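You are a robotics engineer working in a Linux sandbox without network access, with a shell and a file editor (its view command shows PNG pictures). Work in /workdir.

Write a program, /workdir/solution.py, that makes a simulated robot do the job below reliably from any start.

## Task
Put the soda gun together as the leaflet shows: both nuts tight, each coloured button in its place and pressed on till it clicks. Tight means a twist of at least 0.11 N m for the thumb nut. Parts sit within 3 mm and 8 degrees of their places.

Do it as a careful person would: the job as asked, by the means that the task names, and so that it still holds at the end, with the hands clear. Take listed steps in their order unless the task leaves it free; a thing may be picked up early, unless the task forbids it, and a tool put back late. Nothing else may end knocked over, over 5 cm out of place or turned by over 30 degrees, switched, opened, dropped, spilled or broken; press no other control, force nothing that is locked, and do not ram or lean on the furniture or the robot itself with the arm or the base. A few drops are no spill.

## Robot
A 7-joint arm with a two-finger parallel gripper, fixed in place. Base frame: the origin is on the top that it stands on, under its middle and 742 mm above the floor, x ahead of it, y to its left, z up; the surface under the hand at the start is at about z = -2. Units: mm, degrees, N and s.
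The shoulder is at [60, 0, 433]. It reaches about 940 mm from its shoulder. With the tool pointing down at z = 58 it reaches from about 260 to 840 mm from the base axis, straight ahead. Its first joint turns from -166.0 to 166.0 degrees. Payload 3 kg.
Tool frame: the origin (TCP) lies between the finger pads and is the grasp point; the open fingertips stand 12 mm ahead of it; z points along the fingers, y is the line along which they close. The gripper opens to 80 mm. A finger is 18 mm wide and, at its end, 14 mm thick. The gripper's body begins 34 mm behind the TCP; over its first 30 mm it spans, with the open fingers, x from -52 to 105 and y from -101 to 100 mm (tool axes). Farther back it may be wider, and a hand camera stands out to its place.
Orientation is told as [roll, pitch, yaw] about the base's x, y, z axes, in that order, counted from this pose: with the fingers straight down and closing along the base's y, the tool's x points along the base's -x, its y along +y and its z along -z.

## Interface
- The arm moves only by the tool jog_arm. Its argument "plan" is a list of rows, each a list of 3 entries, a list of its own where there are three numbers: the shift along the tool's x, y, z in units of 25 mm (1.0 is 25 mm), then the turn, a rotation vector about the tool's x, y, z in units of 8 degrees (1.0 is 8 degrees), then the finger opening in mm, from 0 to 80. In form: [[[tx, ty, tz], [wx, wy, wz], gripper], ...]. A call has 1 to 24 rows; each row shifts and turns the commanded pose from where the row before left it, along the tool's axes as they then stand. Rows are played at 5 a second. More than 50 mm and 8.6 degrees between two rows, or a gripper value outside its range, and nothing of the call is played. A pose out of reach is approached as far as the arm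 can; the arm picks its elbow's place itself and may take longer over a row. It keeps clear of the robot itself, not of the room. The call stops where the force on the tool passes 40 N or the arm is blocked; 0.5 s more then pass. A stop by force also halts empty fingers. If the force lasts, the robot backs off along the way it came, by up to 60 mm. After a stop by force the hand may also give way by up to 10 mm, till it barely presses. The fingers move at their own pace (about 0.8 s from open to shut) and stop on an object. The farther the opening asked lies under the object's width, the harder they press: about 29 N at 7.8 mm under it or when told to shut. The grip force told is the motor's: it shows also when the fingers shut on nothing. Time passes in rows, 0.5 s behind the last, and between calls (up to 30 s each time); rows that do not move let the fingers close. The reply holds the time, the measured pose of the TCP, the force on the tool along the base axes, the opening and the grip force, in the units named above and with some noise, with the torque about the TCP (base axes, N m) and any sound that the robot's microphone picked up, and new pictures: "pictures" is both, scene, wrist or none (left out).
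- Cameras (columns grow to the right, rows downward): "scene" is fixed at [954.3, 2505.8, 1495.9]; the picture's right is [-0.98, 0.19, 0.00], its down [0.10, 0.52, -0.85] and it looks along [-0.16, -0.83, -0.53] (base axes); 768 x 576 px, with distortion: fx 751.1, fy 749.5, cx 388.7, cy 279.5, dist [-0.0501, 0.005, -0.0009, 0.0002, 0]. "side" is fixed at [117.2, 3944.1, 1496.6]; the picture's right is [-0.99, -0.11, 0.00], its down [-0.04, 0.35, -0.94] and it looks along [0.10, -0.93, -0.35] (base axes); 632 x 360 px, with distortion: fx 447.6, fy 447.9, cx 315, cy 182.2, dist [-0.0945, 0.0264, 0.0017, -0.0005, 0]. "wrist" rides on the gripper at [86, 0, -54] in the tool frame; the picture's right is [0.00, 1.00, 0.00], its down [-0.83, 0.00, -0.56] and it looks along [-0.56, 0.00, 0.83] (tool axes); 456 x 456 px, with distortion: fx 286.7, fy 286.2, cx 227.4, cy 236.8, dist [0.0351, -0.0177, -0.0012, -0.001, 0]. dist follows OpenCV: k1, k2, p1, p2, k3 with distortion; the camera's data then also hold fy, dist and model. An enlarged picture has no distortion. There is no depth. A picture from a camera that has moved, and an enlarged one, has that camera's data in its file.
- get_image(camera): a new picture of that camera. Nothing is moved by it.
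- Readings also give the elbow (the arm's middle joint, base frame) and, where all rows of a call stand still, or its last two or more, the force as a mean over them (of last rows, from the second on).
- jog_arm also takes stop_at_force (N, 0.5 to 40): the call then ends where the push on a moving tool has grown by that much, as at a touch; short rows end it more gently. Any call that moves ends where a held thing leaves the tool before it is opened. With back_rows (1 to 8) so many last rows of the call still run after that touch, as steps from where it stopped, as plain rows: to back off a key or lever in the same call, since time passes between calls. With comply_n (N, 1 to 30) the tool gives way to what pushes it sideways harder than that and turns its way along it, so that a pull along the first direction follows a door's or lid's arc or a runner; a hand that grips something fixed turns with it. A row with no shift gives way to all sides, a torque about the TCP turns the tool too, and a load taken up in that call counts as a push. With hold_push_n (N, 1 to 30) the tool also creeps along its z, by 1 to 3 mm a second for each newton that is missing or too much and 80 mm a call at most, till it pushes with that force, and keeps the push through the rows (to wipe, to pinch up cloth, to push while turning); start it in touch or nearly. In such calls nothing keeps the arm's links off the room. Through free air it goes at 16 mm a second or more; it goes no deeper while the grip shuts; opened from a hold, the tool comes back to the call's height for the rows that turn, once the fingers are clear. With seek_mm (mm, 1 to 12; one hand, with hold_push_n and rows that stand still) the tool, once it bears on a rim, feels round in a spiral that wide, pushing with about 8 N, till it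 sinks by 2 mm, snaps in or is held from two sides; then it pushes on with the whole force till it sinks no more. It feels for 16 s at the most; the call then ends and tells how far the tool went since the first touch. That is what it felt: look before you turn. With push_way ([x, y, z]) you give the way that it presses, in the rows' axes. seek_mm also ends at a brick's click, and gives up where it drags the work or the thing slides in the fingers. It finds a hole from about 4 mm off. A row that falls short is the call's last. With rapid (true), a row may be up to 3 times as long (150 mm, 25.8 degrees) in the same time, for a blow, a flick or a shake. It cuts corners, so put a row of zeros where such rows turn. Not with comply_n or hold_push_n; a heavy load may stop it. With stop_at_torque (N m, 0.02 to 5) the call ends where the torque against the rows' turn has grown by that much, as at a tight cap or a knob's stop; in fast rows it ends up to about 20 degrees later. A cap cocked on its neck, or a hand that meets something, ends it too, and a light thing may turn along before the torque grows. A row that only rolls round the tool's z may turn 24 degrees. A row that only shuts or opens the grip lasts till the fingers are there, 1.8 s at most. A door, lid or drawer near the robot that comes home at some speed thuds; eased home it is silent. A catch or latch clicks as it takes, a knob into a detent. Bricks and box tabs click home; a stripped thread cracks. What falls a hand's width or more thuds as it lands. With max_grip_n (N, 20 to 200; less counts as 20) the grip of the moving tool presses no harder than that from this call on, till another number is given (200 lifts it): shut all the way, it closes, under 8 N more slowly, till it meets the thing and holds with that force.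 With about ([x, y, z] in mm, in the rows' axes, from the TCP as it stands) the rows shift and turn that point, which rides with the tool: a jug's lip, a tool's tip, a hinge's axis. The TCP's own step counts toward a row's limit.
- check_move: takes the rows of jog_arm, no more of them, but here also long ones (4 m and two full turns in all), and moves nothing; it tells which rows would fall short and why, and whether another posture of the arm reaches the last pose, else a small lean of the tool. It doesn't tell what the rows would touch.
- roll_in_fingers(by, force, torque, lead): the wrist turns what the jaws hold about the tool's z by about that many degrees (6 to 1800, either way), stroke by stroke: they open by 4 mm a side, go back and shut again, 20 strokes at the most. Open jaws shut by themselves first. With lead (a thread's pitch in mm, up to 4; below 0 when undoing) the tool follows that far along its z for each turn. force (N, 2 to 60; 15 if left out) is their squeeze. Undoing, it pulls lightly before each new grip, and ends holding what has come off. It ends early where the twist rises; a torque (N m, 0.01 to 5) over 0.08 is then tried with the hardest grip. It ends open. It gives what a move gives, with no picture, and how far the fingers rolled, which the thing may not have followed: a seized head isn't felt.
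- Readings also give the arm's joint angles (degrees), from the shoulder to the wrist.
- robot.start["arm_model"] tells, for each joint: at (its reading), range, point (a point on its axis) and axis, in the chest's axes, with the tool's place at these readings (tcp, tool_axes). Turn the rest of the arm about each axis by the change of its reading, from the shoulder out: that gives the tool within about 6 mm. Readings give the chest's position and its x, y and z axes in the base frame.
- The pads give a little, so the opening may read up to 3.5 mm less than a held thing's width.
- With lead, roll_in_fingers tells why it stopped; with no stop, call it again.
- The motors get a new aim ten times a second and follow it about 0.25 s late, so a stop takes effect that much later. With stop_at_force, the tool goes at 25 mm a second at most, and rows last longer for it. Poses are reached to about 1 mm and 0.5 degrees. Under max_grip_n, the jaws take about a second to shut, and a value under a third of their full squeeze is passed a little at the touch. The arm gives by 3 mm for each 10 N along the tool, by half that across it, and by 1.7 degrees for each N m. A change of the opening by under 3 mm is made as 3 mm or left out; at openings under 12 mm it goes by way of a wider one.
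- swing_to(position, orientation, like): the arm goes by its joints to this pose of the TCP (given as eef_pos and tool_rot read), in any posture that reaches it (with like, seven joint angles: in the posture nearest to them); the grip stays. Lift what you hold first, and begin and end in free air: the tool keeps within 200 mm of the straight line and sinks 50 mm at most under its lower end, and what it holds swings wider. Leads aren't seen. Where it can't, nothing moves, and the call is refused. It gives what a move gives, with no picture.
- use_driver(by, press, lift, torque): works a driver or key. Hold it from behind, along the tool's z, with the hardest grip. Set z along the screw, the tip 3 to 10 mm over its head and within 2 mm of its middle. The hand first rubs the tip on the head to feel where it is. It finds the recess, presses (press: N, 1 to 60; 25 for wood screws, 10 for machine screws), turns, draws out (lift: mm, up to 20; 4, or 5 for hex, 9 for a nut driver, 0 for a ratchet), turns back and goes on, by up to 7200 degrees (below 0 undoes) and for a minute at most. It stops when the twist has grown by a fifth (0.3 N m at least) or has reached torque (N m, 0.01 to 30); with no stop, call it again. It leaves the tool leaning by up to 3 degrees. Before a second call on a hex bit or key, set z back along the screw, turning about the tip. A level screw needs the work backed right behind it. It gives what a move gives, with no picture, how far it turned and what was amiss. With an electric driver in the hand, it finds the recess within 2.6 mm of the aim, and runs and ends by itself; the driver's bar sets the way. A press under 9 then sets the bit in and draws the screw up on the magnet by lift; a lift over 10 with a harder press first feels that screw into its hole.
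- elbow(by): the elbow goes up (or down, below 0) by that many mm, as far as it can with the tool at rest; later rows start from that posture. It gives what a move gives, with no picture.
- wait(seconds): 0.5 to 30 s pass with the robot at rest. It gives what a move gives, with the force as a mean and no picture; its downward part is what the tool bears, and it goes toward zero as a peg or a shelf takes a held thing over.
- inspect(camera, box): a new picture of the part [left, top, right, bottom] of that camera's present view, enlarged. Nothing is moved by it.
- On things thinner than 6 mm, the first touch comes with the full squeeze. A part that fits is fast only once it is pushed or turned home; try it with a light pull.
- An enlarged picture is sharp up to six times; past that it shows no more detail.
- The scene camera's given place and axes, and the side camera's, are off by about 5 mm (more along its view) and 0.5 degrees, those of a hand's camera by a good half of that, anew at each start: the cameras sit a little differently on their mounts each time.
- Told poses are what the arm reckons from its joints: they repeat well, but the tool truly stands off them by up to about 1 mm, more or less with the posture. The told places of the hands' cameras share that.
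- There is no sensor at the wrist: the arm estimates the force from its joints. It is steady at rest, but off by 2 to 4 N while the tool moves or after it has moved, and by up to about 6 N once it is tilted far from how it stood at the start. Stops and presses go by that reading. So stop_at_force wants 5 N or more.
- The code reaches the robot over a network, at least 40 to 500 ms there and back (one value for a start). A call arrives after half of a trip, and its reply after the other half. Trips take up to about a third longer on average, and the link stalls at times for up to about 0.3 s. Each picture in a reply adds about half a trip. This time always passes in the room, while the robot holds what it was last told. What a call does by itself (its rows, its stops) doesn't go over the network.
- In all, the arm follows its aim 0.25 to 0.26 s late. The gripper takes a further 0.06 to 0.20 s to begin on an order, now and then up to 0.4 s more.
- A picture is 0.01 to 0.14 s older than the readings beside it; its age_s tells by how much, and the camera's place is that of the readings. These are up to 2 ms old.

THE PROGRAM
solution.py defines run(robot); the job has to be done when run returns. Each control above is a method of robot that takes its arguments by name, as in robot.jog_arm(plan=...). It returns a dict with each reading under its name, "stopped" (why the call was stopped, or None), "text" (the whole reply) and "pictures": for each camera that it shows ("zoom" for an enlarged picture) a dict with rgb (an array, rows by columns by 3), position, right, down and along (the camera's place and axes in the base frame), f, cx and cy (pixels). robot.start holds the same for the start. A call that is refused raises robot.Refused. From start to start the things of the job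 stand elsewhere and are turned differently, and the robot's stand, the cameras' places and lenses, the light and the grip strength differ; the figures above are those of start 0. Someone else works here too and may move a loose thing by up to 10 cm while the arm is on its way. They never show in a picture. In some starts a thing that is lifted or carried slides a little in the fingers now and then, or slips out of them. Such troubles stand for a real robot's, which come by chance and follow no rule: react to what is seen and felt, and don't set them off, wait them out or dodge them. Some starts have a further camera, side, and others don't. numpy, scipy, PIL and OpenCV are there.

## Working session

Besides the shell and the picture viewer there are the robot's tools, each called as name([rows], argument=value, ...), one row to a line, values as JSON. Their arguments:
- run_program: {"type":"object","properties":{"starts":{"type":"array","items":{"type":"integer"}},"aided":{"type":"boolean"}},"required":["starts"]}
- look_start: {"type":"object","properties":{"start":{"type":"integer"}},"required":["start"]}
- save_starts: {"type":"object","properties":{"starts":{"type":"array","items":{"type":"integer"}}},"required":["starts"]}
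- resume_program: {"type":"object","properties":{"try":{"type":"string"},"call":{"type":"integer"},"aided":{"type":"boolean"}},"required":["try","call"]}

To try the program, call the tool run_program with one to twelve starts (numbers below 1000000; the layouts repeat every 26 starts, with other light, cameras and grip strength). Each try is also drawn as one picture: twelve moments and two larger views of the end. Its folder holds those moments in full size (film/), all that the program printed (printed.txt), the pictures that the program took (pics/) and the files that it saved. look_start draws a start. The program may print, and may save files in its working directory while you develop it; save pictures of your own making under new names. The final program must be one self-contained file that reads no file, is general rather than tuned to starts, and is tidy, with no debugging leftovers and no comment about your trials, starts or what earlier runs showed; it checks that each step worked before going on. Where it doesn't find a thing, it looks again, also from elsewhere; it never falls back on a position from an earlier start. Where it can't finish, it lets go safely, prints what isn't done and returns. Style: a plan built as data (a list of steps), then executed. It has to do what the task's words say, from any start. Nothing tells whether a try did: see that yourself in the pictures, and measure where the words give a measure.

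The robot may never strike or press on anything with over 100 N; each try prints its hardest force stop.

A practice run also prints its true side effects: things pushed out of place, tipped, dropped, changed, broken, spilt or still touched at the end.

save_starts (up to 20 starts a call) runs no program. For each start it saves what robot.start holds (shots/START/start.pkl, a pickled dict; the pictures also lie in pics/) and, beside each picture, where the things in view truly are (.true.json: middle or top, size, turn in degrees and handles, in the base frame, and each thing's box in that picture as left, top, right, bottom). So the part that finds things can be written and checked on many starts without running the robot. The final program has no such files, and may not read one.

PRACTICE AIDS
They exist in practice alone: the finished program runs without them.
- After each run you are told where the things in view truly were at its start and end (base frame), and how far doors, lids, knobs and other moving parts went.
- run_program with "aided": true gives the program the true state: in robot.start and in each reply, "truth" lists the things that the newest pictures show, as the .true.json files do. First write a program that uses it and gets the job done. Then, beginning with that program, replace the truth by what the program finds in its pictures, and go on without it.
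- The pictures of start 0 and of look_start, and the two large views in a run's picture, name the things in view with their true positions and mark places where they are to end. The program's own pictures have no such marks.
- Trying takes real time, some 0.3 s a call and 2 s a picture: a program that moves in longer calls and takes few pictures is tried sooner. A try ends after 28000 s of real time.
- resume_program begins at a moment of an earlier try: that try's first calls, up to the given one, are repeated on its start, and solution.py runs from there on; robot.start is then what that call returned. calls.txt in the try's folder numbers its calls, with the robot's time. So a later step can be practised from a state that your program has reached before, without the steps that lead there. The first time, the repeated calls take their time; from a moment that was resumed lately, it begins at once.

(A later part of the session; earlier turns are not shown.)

run_program(starts=[433,437,431,434,435,436,217,325,342,213,158,315], aided=true)

```text
start 433: the program ran to its end; ended at 2051 s after 1051 calls; force stops 3, the hardest at 40 N; side effects: none; picture: runs/041_start433/film.png
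truly, at the start (base frame, mm): valve middle [536.0, 552.0, 9.0], turned 21.0 degrees; valve middle [601.0, 206.0, 9.0], turned 143.0 degrees; valve middle [418.0, 238.0, 12.0], turned 0.0 degrees; valve middle [613.0, 152.0, 9.0], turned 6.0 degrees; valve middle [376.0, 401.0, 9.0], turned -50.0 degrees; valve middle [505.0, 221.0, 12.0], turned -89.0 degrees; button plate middle [733.0, 320.0, 8.0], turned -146.0 degrees; thumb nut middle [466.0, 418.0, 1.0], turned 146.0 degrees; thumb nut middle [407.0, 82.0, 1.0], turned -45.0 degrees; red button middle [384.0, -8.0, -2.0], turned -26.0 degrees; yellow button middle [469.0, 117.0, -2.0], turned 64.0 degrees; white button middle [523.0, 4.0, -2.0], turned -174.0 degrees; orange button middle [242.0, 322.0, -2.0], turned -166.0 degrees; green button middle [330.0, 123.0, -2.0], turned -31.0 degrees; blue button middle [437.0, 356.0, -2.0], turned 47.0 degrees
truly, at the end (base frame, mm): valve middle [558.0, 309.0, 61.0], turned -14.0 degrees; valve middle [523.0, 268.0, 61.0], turned 138.0 degrees; valve middle [538.0, 326.0, 61.0], turned -75.0 degrees; valve middle [541.0, 288.0, 61.0], turned -94.0 degrees; valve middle [504.0, 284.0, 61.0], turned 110.0 degrees; button plate middle [531.0, 297.0, 64.0], turned -130.0 degrees; thumb nut middle [566.0, 340.0, 77.0], turned 119.0 degrees; thumb nut middle [495.0, 254.0, 77.0], turned -65.0 degrees; red button middle [384.0, -8.0, -2.0], turned -26.0 degrees; yellow button middle [505.0, 86.0, 1.0], turned -8.0 degrees; white button middle [523.0, 4.0, -2.0], turned -174.0 degrees; orange button middle [242.0, 322.0, -2.0], turned -166.0 degrees; green button middle [330.0, 123.0, -2.0], turned -31.0 degrees; blue button middle [413.0, 370.0, -2.0], turned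 29.0 degrees; leaflet middle [755.0, -2.0, 126.0], turned -134.0 degrees; plate rest middle [733.0, 321.0, -2.0], turned -145.0 degrees
put on the button plate: injected drop
put on the button plate: stopped in row 5: the held thing left the tool; the commanded pose is now the measured one
put on the button plate: the button plate had to be drawn clear first
put on the button plate: the button plate needs a better grip
put on the yellow button: the button had to be drawn clear first
put on the yellow button: the button had to be drawn clear first
put on the yellow button: stopped in row 2: the force on the tool passed its limit at 40 N (the readings are from after the stop); the commanded pose is now the measured one
put on the yellow button: the button had to be drawn clear first
put on the yellow button: the button had to be drawn clear first
put on the yellow button: the button had to be drawn clear first
put on the yellow button: the button had to be drawn clear first
put on the yellow button: the button had to be drawn clear first
Not done: put on the yellow button; press the yellow button home; put on the orange button; press the orange button home; put on the blue button; press the blue button home; put on the red button; press the red button home; put on the white button; press the white button home; put on the green button; press the green button home; take the hand away

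start 437: the program ran to its end; ended at 5036 s after 2800 calls; force stops 0; side effects: none; picture: runs/041_start437/film.png
truly, at the start (base frame, mm): valve middle [865.0, 77.0, 10.0], turned -86.0 degrees; valve middle [564.0, 346.0, 10.0], turned 63.0 degrees; valve middle [723.0, 166.0, 10.0], turned 168.0 degrees; valve middle [567.0, 313.0, -2.0], turned -174.0 degrees; valve middle [623.0, 42.0, 10.0], turned 144.0 degrees; valve middle [672.0, 346.0, 10.0], turned 41.0 degrees; button plate middle [727.0, 80.0, 9.0], turned 156.0 degrees; thumb nut middle [402.0, 335.0, 2.0], turned 132.0 degrees; thumb nut middle [481.0, 396.0, 2.0], turned 34.0 degrees; red button middle [523.0, 121.0, -1.0], turned 97.0 degrees; yellow button middle [342.0, 153.0, -1.0], turned -13.0 degrees; white button middle [568.0, 55.0, -1.0], turned 5.0 degrees; orange button middle [482.0, 317.0, -1.0], turned -71.0 degrees; green button middle [336.0, 102.0, -1.0], turned 62.0 degrees; blue button middle [487.0, 44.0, -1.0], turned 159.0 degrees
truly, at the end (base frame, mm): valve middle [589.0, 184.0, 62.0], turned -90.0 degrees; valve middle [561.0, 210.0, 62.0], turned 51.0 degrees; valve middle [616.0, 211.0, 62.0], turned 125.0 degrees; valve middle [589.0, 210.0, 62.0], turned -14.0 degrees; valve middle [562.0, 183.0, 62.0], turned 153.0 degrees; valve middle [616.0, 185.0, 62.0], turned 61.0 degrees; button plate middle [588.0, 197.0, 65.0], turned -179.0 degrees; thumb nut middle [645.0, 198.0, 78.0], turned 125.0 degrees; thumb nut middle [598.0, 284.0, 4.0], turned -91.0 degrees; red button middle [523.0, 121.0, -1.0], turned 97.0 degrees; yellow button middle [342.0, 153.0, -1.0], turned -13.0 degrees; white button middle [568.0, 55.0, -1.0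], turned 5.0 degrees; orange button middle [482.0, 317.0, -1.0], turned -71.0 degrees; green button middle [336.0, 102.0, -1.0], turned 62.0 degrees; blue button middle [487.0, 44.0, -1.0], turned 159.0 degrees; plate rest middle [727.0, 80.0, -1.0], turned 156.0 degrees
put in valve 3: the held thing left the tool; the commanded pose is now the measured one
put on the button plate: injected drop
put on thumb nut 1: stopped in row 6: the held thing left the tool; the commanded pose is now the measured one
put on thumb nut 1: the held thing left the tool; the commanded pose is now the measured one
put on thumb nut 1: injected drop
put on thumb nut 2: the thumb nut was not found
put on thumb nut 2: the thumb nut was not found
put on thumb nut 2: the thumb nut was not found
put on thumb nut 2: the thumb nut was not found
put on thumb nut 2: the thumb nut was not found
put on thumb nut 2: the thumb nut was not found
put on thumb nut 2: the thumb nut was not found
put on thumb nut 2: the thumb nut was not found
Not done: put on thumb nut 2; run down thumb nut 2; tighten thumb nut 2; put on the yellow button; press the yellow button home; put on the orange button; press the orange button home; put on the blue button; press the blue button home; put on the red button; press the red button home; put on the white button; press the white button home; put on the green button; press the green button home; take the hand away

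start 431: the program ran to its end; ended at 1213 s after 834 calls; force stops 0; side effects: none; picture: runs/041_start431/film.png
truly, at the start (base frame, mm): valve middle [586.0, 469.0, 8.0], turned 142.0 degrees; valve middle [766.0, 435.0, 8.0], turned 42.0 degrees; valve middle [805.0, 301.0, 8.0], turned -116.0 degrees; valve middle [527.0, 66.0, 8.0], turned -70.0 degrees; valve middle [516.0, 322.0, 11.0], turned 27.0 degrees; valve middle [615.0, 304.0, -3.0], turned -46.0 degrees; button plate middle [694.0, 239.0, 7.0], turned -130.0 degrees; thumb nut middle [501.0, 16.0, 0.0], turned 103.0 degrees; thumb nut middle [631.0, 108.0, 0.0], turned 64.0 degrees; red button middle [371.0, 262.0, -3.0], turned -176.0 degrees; yellow button middle [492.0, 95.0, -3.0], turned 113.0 degrees; white button middle [316.0, 196.0, -3.0], turned -126.0 degrees; orange button middle [541.0, 126.0, -3.0], turned 53.0 degrees; green button middle [393.0, 311.0, -3.0], turned -67.0 degrees; blue button middle [201.0, -20.0, -3.0], turned -128.0 degrees; plate rest middle [694.0, 239.0, -3.0], turned -130.0 degrees
truly, at the end (base frame, mm): valve middle [544.0, 235.0, 60.0], turned 103.0 degrees; valve middle [506.0, 196.0, 60.0], turned -136.0 degrees; valve middle [507.0, 234.0, 60.0], turned -33.0 degrees; valve middle [525.0, 215.0, 60.0], turned 177.0 degrees; valve middle [525.0, 253.0, 60.0], turned 79.0 degrees; valve middle [488.0, 214.0, 60.0], turned -63.0 degrees; button plate middle [564.0, 75.0, -7.0], turned -147.0 degrees; thumb nut middle [501.0, 16.0, 0.0], turned 103.0 degrees; thumb nut middle [639.0, 85.0, 0.0], turned 68.0 degrees; red button middle [371.0, 262.0, -3.0], turned -176.0 degrees; yellow button middle [492.0, 95.0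, -3.0], turned 113.0 degrees; white button middle [316.0, 196.0, -3.0], turned -126.0 degrees; orange button middle [575.0, 42.0, -3.0], turned 56.0 degrees; green button middle [393.0, 311.0, -3.0], turned -67.0 degrees; plate rest middle [694.0, 239.0, -3.0], turned -130.0 degrees; leaflet middle [788.0, 25.0, 126.0], turned -129.0 degrees
put in valve 2: injected drop
put on the button plate: injected drop
put on the button plate: the button plate had to be drawn clear first
put on the button plate: the button plate had to be drawn clear first
put on the button plate: stopped in row 14: the force on the tool changed by as much as was asked; the commanded pose now lies on the row's line, as far along as the tool got
put on the button plate: the button plate had to be drawn clear first
put on the button plate: the button plate had to be drawn clear first
put on the button plate: the button plate had to be drawn clear first
put on the button plate: stopped in row 2: the force on the tool changed by as much as was asked; the commanded pose now lies on the row's line, as far along as the tool got
Not done: put on the button plate; put on thumb nut 1; run down thumb nut 1; tighten thumb nut 1; put on thumb nut 2; run down thumb nut 2; tighten thumb nut 2; put on the yellow button; press the yellow button home; put on the orange button; press the orange button home; put on the blue button; press the blue button home; put on the red button; press the red button home; put on the white button; press the white button home; put on the green button; press the green button home; take the hand away

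start 434: the program ran to its end; ended at 2917 s after 1730 calls; force stops 0; side effects: none; picture: runs/041_start434/film.png
truly, at the start (base frame, mm): valve middle [757.0, 337.0, 15.0], turned 113.0 degrees; valve middle [645.0, 500.0, 15.0], turned -175.0 degrees; valve middle [486.0, 324.0, 15.0], turned -29.0 degrees; valve middle [493.0, 447.0, 15.0], turned 151.0 degrees; valve middle [554.0, 420.0, 15.0], turned -84.0 degrees; valve middle [481.0, 232.0, 18.0], turned -104.0 degrees; button plate middle [642.0, 102.0, 13.0], turned -122.0 degrees; thumb nut middle [351.0, 241.0, 6.0], turned -78.0 degrees; thumb nut middle [224.0, 42.0, 6.0], turned 155.0 degrees; red button middle [470.0, -27.0, 3.0], turned 83.0 degrees; yellow button middle [357.0, 173.0, 3.0], turned -171.0 degrees; orange button middle [347.0, -242.0, 3.0], turned 31.0 degrees; green button middle [237.0, 185.0, 3.0], turned -117.0 degrees; blue button middle [504.0, -61.0, 3.0], turned 87.0 degrees; leaflet middle [760.0, -55.0, 122.0], turned -121.0 degrees; plate rest middle [642.0, 102.0, 3.0], turned -122.0 degrees
truly, at the end (base frame, mm): valve middle [495.0, 159.0, 67.0], turned 137.0 degrees; valve middle [513.0, 179.0, 67.0], turned -172.0 degrees; valve middle [458.0, 156.0, 67.0], turned -55.0 degrees; valve middle [478.0, 139.0, 67.0], turned -176.0 degrees; valve middle [494.0, 196.0, 67.0], turned -153.0 degrees; valve middle [476.0, 176.0, 67.0], turned 64.0 degrees; button plate middle [486.0, 168.0, 70.0], turned -131.0 degrees; thumb nut middle [449.0, 125.0, 82.0], turned -158.0 degrees; thumb nut middle [522.0, 210.0, 82.0], turned 146.0 degrees; red button middle [494.0, 196.0, 83.0], turned 62.0 degrees; yellow button middle [513.0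, 179.0, 83.0], turned -37.0 degrees; white button middle [476.0, 176.0, 83.0], turned 10.0 degrees; orange button middle [495.0, 159.0, 83.0], turned 35.0 degrees; green button middle [458.0, 156.0, 83.0], turned -88.0 degrees; blue button middle [478.0, 139.0, 83.0], turned 167.0 degrees; plate rest middle [643.0, 98.0, 3.0], turned -117.0 degrees
put in valve 5: injected drop
put in valve 5: the held thing left the tool; the commanded pose is now the measured one
put in valve 6: no clear way was found
put on the button plate: the button plate is no longer where it was
put on the button plate: injected drop
put on thumb nut 2: the held thing left the tool; the commanded pose is now the measured one
put on thumb nut 2: the thumb nut is no longer where it was
put on thumb nut 2: the thumb nut is no longer where it was
put on thumb nut 2: the thumb nut is no longer where it was
put on thumb nut 2: the thumb nut is no longer where it was
put on thumb nut 2: the thumb nut did not go on
put on the blue button: the held thing left the tool; the commanded pose is now the measured one
put on the blue button: no clear way was found
put on the blue button: no clear way was found
put on the green button: no clear way was found
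The soda gun is put together.

start 435: the program ran to its end; ended at 2846 s after 1742 calls; force stops 1, the hardest at 40 N; side effects: none; picture: runs/041_start435/film.png
truly, at the start (base frame, mm): valve middle [405.0, 380.0, 11.0], turned 121.0 degrees; valve middle [387.0, 449.0, 11.0], turned -90.0 degrees; valve middle [296.0, 504.0, 14.0], turned -46.0 degrees; valve middle [349.0, 490.0, 11.0], turned 155.0 degrees; button plate middle [389.0, 615.0, 10.0], turned -65.0 degrees; thumb nut middle [438.0, 324.0, 2.0], turned -160.0 degrees; thumb nut middle [259.0, 235.0, 2.0], turned -88.0 degrees; red button middle [272.0, 106.0, -1.0], turned 157.0 degrees; orange button middle [349.0, 87.0, -1.0], turned 127.0 degrees; green button middle [433.0, 159.0, -1.0], turned 81.0 degrees; blue button middle [298.0, 162.0, -1.0], turned -92.0 degrees; leaflet middle [624.0, 515.0, 131.0], turned -96.0 degrees; plate rest middle [389.0, 615.0, 0.0], turned -65.0 degrees
truly, at the end (base frame, mm): button plate middle [257.0, 473.0, 66.0], turned 84.0 degrees; thumb nut middle [264.0, 528.0, 78.0], turned -78.0 degrees; thumb nut middle [253.0, 417.0, 78.0], turned -109.0 degrees; red button middle [247.0, 500.0, 79.0], turned 50.0 degrees; yellow button middle [273.0, 498.0, 79.0], turned -119.0 degrees; white button middle [245.0, 473.0, 79.0], turned -121.0 degrees; orange button middle [271.0, 471.0, 79.0], turned -146.0 degrees; green button middle [242.0, 447.0, 79.0], turned 170.0 degrees; blue button middle [268.0, 444.0, 79.0], turned 178.0 degrees; plate rest middle [389.0, 615.0, 0.0], turned -65.0 degrees; leaflet middle [624.0, 515.0, 131.0], turned -96.0 degrees; valve stand middle [270.0, 702.0, 0.0], turned -96.0 degrees
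put in valve 5: injected drop
put in valve 6: the held thing left the tool; the commanded pose is now the measured one
put on the button plate: injected drop
put on the yellow button: the held thing left the tool; the commanded pose is now the measured one
put on the yellow button: no clear way was found
put on the yellow button: no clear way was found
put on the red button: the held thing left the tool; the commanded pose is now the measured one
put on the red button: no clear way was found
put on the white button: the held thing left the tool; the commanded pose is now the measured one
put on the white button: no clear way was found
The soda gun is put together.

start 436: the program ran to its end; ended at 2611 s after 1436 calls; force stops 0; side effects: none; picture: runs/041_start436/film.png
truly, at the start (base frame, mm): valve middle [166.0, 692.0, 10.0], turned 70.0 degrees; valve middle [434.0, 663.0, 10.0], turned 98.0 degrees; valve middle [448.0, 713.0, 10.0], turned -48.0 degrees; valve middle [165.0, 389.0, 10.0], turned -174.0 degrees; valve middle [198.0, 670.0, 10.0], turned -180.0 degrees; valve middle [403.0, 704.0, 10.0], turned -71.0 degrees; button plate middle [454.0, 529.0, 9.0], turned -65.0 degrees; thumb nut middle [141.0, 436.0, 1.0], turned -81.0 degrees; thumb nut middle [308.0, 195.0, 1.0], turned -2.0 degrees; red button middle [329.0, 133.0, -2.0], turned -76.0 degrees; white button middle [418.0, 424.0, -2.0], turned 38.0 degrees; orange button middle [227.0, 244.0, -2.0], turned 63.0 degrees; green button middle [470.0, 286.0, -2.0], turned 160.0 degrees; blue button middle [377.0, 358.0, -2.0], turned -70.0 degrees; plate rest middle [454.0, 529.0, -1.0], turned -65.0 degrees; leaflet middle [639.0, 500.0, 122.0], turned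 -102.0 degrees
truly, at the end (base frame, mm): 
put on the button plate: injected drop
put on the button plate: the button plate had to be drawn clear first
put on the button plate: the button plate needs a better grip
put on the button plate: the held thing left the tool; the commanded pose is now the measured one
put on the button plate: stopped in row 6: the held thing left the tool; the commanded pose is now the measured one
put on thumb nut 1: the thumb nut is no longer where it was
put on the yellow button: injected drop
put on the yellow button: the button had to be drawn clear first
put on the yellow button: the button had to be drawn clear first
put on the yellow button: the button had to be drawn clear first
put on the yellow button: the button had to be drawn clear first
put on the yellow button: the button had to be drawn clear first
put on the yellow button: the button had to be drawn clear first
put on the yellow button: the button had to be drawn clear first
Not done: put on the yellow button; press the yellow button home; put on the orange button; press the orange button home; put on the blue button; press the blue button home; put on the red button; press the red button home; put on the white button; press the white button home; put on the green button; press the green button home; take the hand away

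start 217: the program ran to its end; ended at 1853 s after 1036 calls; force stops 0; side effects: none; picture: runs/041_start217/film.png
truly, at the start (base frame, mm): valve middle [386.0, -448.0, 16.0], turned -137.0 degrees; valve middle [242.0, -633.0, 16.0], turned -145.0 degrees; valve middle [149.0, -596.0, 16.0], turned 9.0 degrees; valve middle [290.0, -641.0, 16.0], turned -111.0 degrees; valve middle [422.0, -389.0, 16.0], turned -15.0 degrees; valve middle [293.0, -480.0, 19.0], turned 12.0 degrees; button plate middle [272.0, -725.0, 15.0], turned 138.0 degrees; thumb nut middle [370.0, -398.0, 8.0], turned -48.0 degrees
truly, at the end (base frame, mm): 
put on the button plate: injected drop
put on the blue button: injected drop
The soda gun is put together.

start 325: the program ran to its end; ended at 1417 s after 948 calls; force stops 1, the hardest at 40 N; side effects: none; picture: runs/041_start325/film.png
truly, at the start (base frame, mm): valve middle [846.0, 149.0, 16.0], turned -2.0 degrees; valve middle [800.0, 183.0, 16.0], turned 130.0 degrees; valve middle [860.0, 204.0, 16.0], turned -124.0 degrees; valve middle [540.0, 373.0, 16.0], turned -158.0 degrees; valve middle [747.0, 44.0, 16.0], turned -110.0 degrees; valve middle [643.0, 217.0, 16.0], turned 163.0 degrees; button plate middle [681.0, 121.0, 14.0], turned 164.0 degrees; thumb nut middle [576.0, 176.0, 8.0], turned 9.0 degrees; white button middle [417.0, 191.0, 5.0], turned 150.0 degrees; leaflet middle [482.0, -78.0, 121.0], turned 172.0 degrees; plate rest middle [681.0, 121.0, 5.0], turned 164.0 degrees; valve stand middle [812.0, 284.0, 5.0], turned -180.0 degrees
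truly, at the end (base frame, mm): 
put in valve 4: the held thing left the tool; the commanded pose is now the measured one
put in valve 6: no clear way was found
put on the button plate: stopped in row 4: the held thing left the tool; the commanded pose is now the measured one
put on the button plate: injected drop
put on the button plate: the button plate needs a better grip
put on the button plate: stopped in row 6: the held thing left the tool; the commanded pose is now the measured one
put on thumb nut 1: the held thing left the tool; the commanded pose is now the measured one
put on thumb nut 1: the thumb nut is no longer where it was
put on thumb nut 1: injected drop
put on thumb nut 1: the thumb nut had to be drawn clear first
put on thumb nut 1: the thumb nut had to be drawn clear first
put on thumb nut 1: the thumb nut had to be drawn clear first
put on thumb nut 1: the thumb nut had to be drawn clear first
put on thumb nut 1: the thumb nut had to be drawn clear first
Not done: put on thumb nut 1; run down thumb nut 1; tighten thumb nut 1; put on thumb nut 2; run down thumb nut 2; tighten thumb nut 2; put on the yellow button; press the yellow button home; put on the orange button; press the orange button home; put on the blue button; press the blue button home; put on the red button; press the red button home; put on the white button; press the white button home; put on the green button; press the green button home; take the hand away

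start 342: the program ran to its end; ended at 2525 s after 1327 calls; force stops 0; side effects: none; picture: runs/041_start342/film.png
truly, at the start (base frame, mm): valve middle [168.0, 355.0, 10.0], turned -178.0 degrees; valve middle [498.0, 371.0, 10.0], turned -144.0 degrees; valve middle [459.0, 294.0, 10.0], turned 86.0 degrees; valve middle [416.0, 101.0, 10.0], turned 92.0 degrees; valve middle [464.0, 333.0, 10.0], turned 115.0 degrees; button plate middle [305.0, 333.0, 8.0], turned -5.0 degrees; thumb nut middle [297.0, 62.0, 1.0], turned -71.0 degrees; thumb nut middle [793.0, 231.0, 1.0], turned 40.0 degrees; red button middle [798.0, 337.0, -2.0], turned -124.0 degrees; yellow button middle [534.0, 378.0, -2.0], turned 78.0 degrees; white button middle [727.0, 92.0, -2.0], turned 102.0 degrees; orange button middle [518.0, 54.0, -2.0], turned -49.0 degrees; green button middle [552.0, 100.0, -2.0], turned -9.0 degrees; blue button middle [514.0, 322.0, -2.0], turned 132.0 degrees
truly, at the end (base frame, mm): 
put on the button plate: injected drop
put on the button plate: the button plate needs a better grip
put on thumb nut 1: the fingers missed the thumb nut
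put on thumb nut 1: the held thing left the tool; the commanded pose is now the measured one
put on thumb nut 1: no clear way was found
put on the blue button: injected drop
put on the blue button: the button had to be drawn clear first
put on the blue button: the button had to be drawn clear first
put on the blue button: the button had to be drawn clear first
put on the blue button: the button had to be drawn clear first
put on the blue button: no clear way was found
The soda gun is put together.

start 213: the program ran to its end; ended at 2221 s after 1330 calls; force stops 1, the hardest at 43 N; side effects: none; picture: runs/041_start213/film.png
truly, at the start (base frame, mm): 
truly, at the end (base frame, mm): 
put on the button plate: injected drop
put on the button plate: the fingers missed the button plate
put on the button plate: the button plate was not found
put on the button plate: the button plate was not found
put on the button plate: the button plate was not found
put on the button plate: the button plate was not found
put on the button plate: the button plate was not found
put on the button plate: the button plate was not found
Not done: put on the button plate; put on thumb nut 1; run down thumb nut 1; tighten thumb nut 1; put on thumb nut 2; run down thumb nut 2; tighten thumb nut 2; put on the yellow button; press the yellow button home; put on the orange button; press the orange button home; put on the blue button; press the blue button home; put on the red button; press the red button home; put on the white button; press the white button home; put on the green button; press the green button home; take the hand away

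start 158: the program ran to its end; ended at 4300 s after 2935 calls; force stops 1, the hardest at 44 N; side effects: gun blue on the floor; picture: runs/041_start158/film.png
truly, at the start (base frame, mm): valve middle [515.0, 198.0, 11.0], turned -128.0 degrees; valve middle [481.0, 71.0, 11.0], turned 111.0 degrees; valve middle [587.0, 75.0, 11.0], turned -179.0 degrees; valve middle [723.0, 432.0, 11.0], turned 48.0 degrees; button plate middle [627.0, 273.0, 10.0], turned -115.0 degrees; red button middle [498.0, 126.0, -1.0], turned 146.0 degrees; yellow button middle [442.0, -45.0, -1.0], turned 1.0 degrees; white button middle [482.0, 167.0, -1.0], turned -114.0 degrees; orange button middle [353.0, -63.0, -1.0], turned 6.0 degrees; leaflet middle [687.0, -11.0, 116.0], turned -133.0 degrees
truly, at the end (base frame, mm): valve middle [421.0, 240.0, 63.0], turned -110.0 degrees; valve middle [403.0, 220.0, 63.0], turned -141.0 degrees; valve middle [422.0, 203.0, 63.0], turned 93.0 degrees; valve middle [404.0, 183.0, 63.0], turned -131.0 degrees; valve middle [386.0, 200.0, 63.0], turned -86.0 degrees; valve middle [441.0, 223.0, 63.0], turned 94.0 degrees; button plate middle [413.0, 211.0, 66.0], turned -132.0 degrees; thumb nut middle [375.0, 170.0, 78.0], turned 48.0 degrees; thumb nut middle [450.0, 253.0, 78.0], turned 23.0 degrees; yellow button middle [441.0, 223.0, 79.0], turned 134.0 degrees; white button middle [482.0, 167.0, -1.0], turned -114.0 degrees; orange button middle [422.0, 203.0, 79.0], turned 9.0 degrees; plate rest middle [627.0, 273.0, 0.0], turned -115.0 degrees; valve stand middle [559.0, 390.0, 0.0], turned -132.0 degrees; leaflet middle [687.0, -11.0, 116.0], turned -133.0 degrees
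put on the button plate: injected drop
put on the button plate: the fingers missed the button plate
put on the button plate: the button plate needs a better grip
put on the button plate: stopped in row 6: the held thing left the tool; the commanded pose is now the measured one
put on thumb nut 1: injected drop
put on thumb nut 1: the thumb nut is no longer where it was
put on thumb nut 2: no clear way was found
put on the blue button: the button is no longer where it was
put on the blue button: the force on the tool passed its limit at 44 N (the readings are from after the stop); the commanded pose is now the measured one
put on the blue button: the button was not found
put on the blue button: the button was not found
put on the blue button: the button was not found
put on the blue button: the button was not found
put on the blue button: the button was not found
put on the blue button: the button was not found
Not done: put on the blue button; press the blue button home; put on the red button; press the red button home; put on the white button; press the white button home; put on the green button; press the green button home; take the hand away

start 315: the program ran to its end; ended at 3142 s after 1743 calls; force stops 0; side effects: none; picture: runs/041_start315/film.png
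truly, at the start (base frame, mm): valve middle [399.0, 287.0, 17.0], turned 96.0 degrees; valve middle [413.0, 327.0, 17.0], turned -105.0 degrees; valve middle [294.0, 206.0, 20.0], turned -53.0 degrees; valve middle [82.0, 344.0, 17.0], turned 131.0 degrees; button plate middle [212.0, 304.0, 17.0], turned 5.0 degrees; thumb nut middle [560.0, 84.0, 9.0], turned -109.0 degrees; thumb nut middle [335.0, 312.0, 9.0], turned -146.0 degrees; yellow button middle [574.0, 342.0, 6.0], turned -79.0 degrees; orange button middle [729.0, 310.0, 6.0], turned -121.0 degrees; green button middle [479.0, 310.0, 6.0], turned -85.0 degrees; leaflet middle [365.0, 507.0, 139.0], turned 2.0 degrees; plate rest middle [212.0, 304.0, 6.0], turned 5.0 degrees; soaking tub middle [-110.0, 563.0, 42.0], turned -8.0 degrees
truly, at the end (base frame, mm): valve middle [361.0, 155.0, 69.0], turned -47.0 degrees; valve middle [362.0, 181.0, 69.0], turned 133.0 degrees; valve middle [388.0, 181.0, 69.0], turned -88.0 degrees; valve middle [388.0, 155.0, 69.0], turned 152.0 degrees; valve middle [334.0, 182.0, 69.0], turned 175.0 degrees; button plate middle [388.0, 169.0, 88.0], turned 1.0 degrees; thumb nut middle [560.0, 84.0, 9.0], turned -109.0 degrees; thumb nut middle [335.0, 312.0, 9.0], turned -146.0 degrees; white button middle [375.0, 43.0, 6.0], turned -171.0 degrees; green button middle [479.0, 310.0, 6.0], turned -85.0 degrees; blue button middle [388.0, 1.0, 6.0], turned -110.0 degrees; plate rest middle [212.0, 304.0, 6.0], turned 5.0 degrees; leaflet middle [365.0, 507.0, 139.0], turned 2.0 degrees; valve stand middle [131.0, 163.0, 6.0], turned -1.0 degrees
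put on the button plate: injected drop
put on the button plate: the button plate was not found
put on the button plate: the button plate was not found
put on the button plate: the button plate was not found
put on the button plate: the button plate was not found
put on the button plate: the button plate was not found
put on the button plate: the button plate was not found
put on the button plate: the button plate was not found
Not done: put on the button plate; put on thumb nut 1; run down thumb nut 1; tighten thumb nut 1; put on thumb nut 2; run down thumb nut 2; tighten thumb nut 2; put on the yellow button; press the yellow button home; put on the orange button; press the orange button home; put on the blue button; press the blue button home; put on the red button; press the red button home; put on the white button; press the white button home; put on the green button; press the green button home; take the hand away
```

```bash
cd /workdir && ls && wc -l src/*.py && ls runs | tail -40 && ls tmp
```

```text
__pycache__
dev
pics
runs
shots
solution.py
src
start0
tmp
   20 src/10_head.py
  152 src/20_geometry.py
  111 src/30_camera.py
  238 src/40_arm.py
   76 src/50_gun.py
  352 src/60_parts.py
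  206 src/70_bench.py
  166 src/80_scout.py
  275 src/85_handler.py
  229 src/90_fitter.py
 1825 total
036_start354
036_start359
037_start222
038_start428
038_start429
038_start430
038_start431
038_start432
038_start433
038_start434
038_start435
038_start436
038_start437
038_start438
038_start439
039_start437
040_start158
040_start213
040_start217
040_start315
040_start325
040_start342
040_start431
040_start433
040_start434
040_start435
040_start436
040_start437
041_start158
041_start213
041_start217
041_start315
041_start325
041_start342
041_start431
041_start433
041_start434
041_start435
041_start436
041_start437
a.png
all.pkl
b.png
behind.py
build.py
c.png
cg.py
col.py
corner.py
d.sh
df.npy
drop.py
drop2.py
dz.py
e1.py
e2.py
e3.py
e4.py
ed.py
g1.py
g2.py
g3.py
g4.py
g5.py
lay.pkl
lf.py
lm.py
logmont.py
m1.py
m2.py
m3.py
m4.py
m5.py
mont.py
n1.py
n2.py
n3.py
n4.py
n5.py
n6.py
nut.py
nuts.pkl
o0.txt
o1.txt
o2.txt
obs.pkl
off.py
p1.py
p2.py
pl.pkl
pl.py
ref.py
ref2.py
s1.py
s2.py
s3.py
s4.py
s5.py
seg.sh
slips.py
src_026
src_036
src_038
src_before_wrap
st.py
st2.py
sum.sh
swings.pkl
t.py
t1.py
t10.py
t11.py
t2.py
t3.py
t4.py
t5.py
t6.py
t7.py
t8.py
t9.py
tri.py
v1.py
v2.py
views.py
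wrap.txt
x.pkl
x1.py
```

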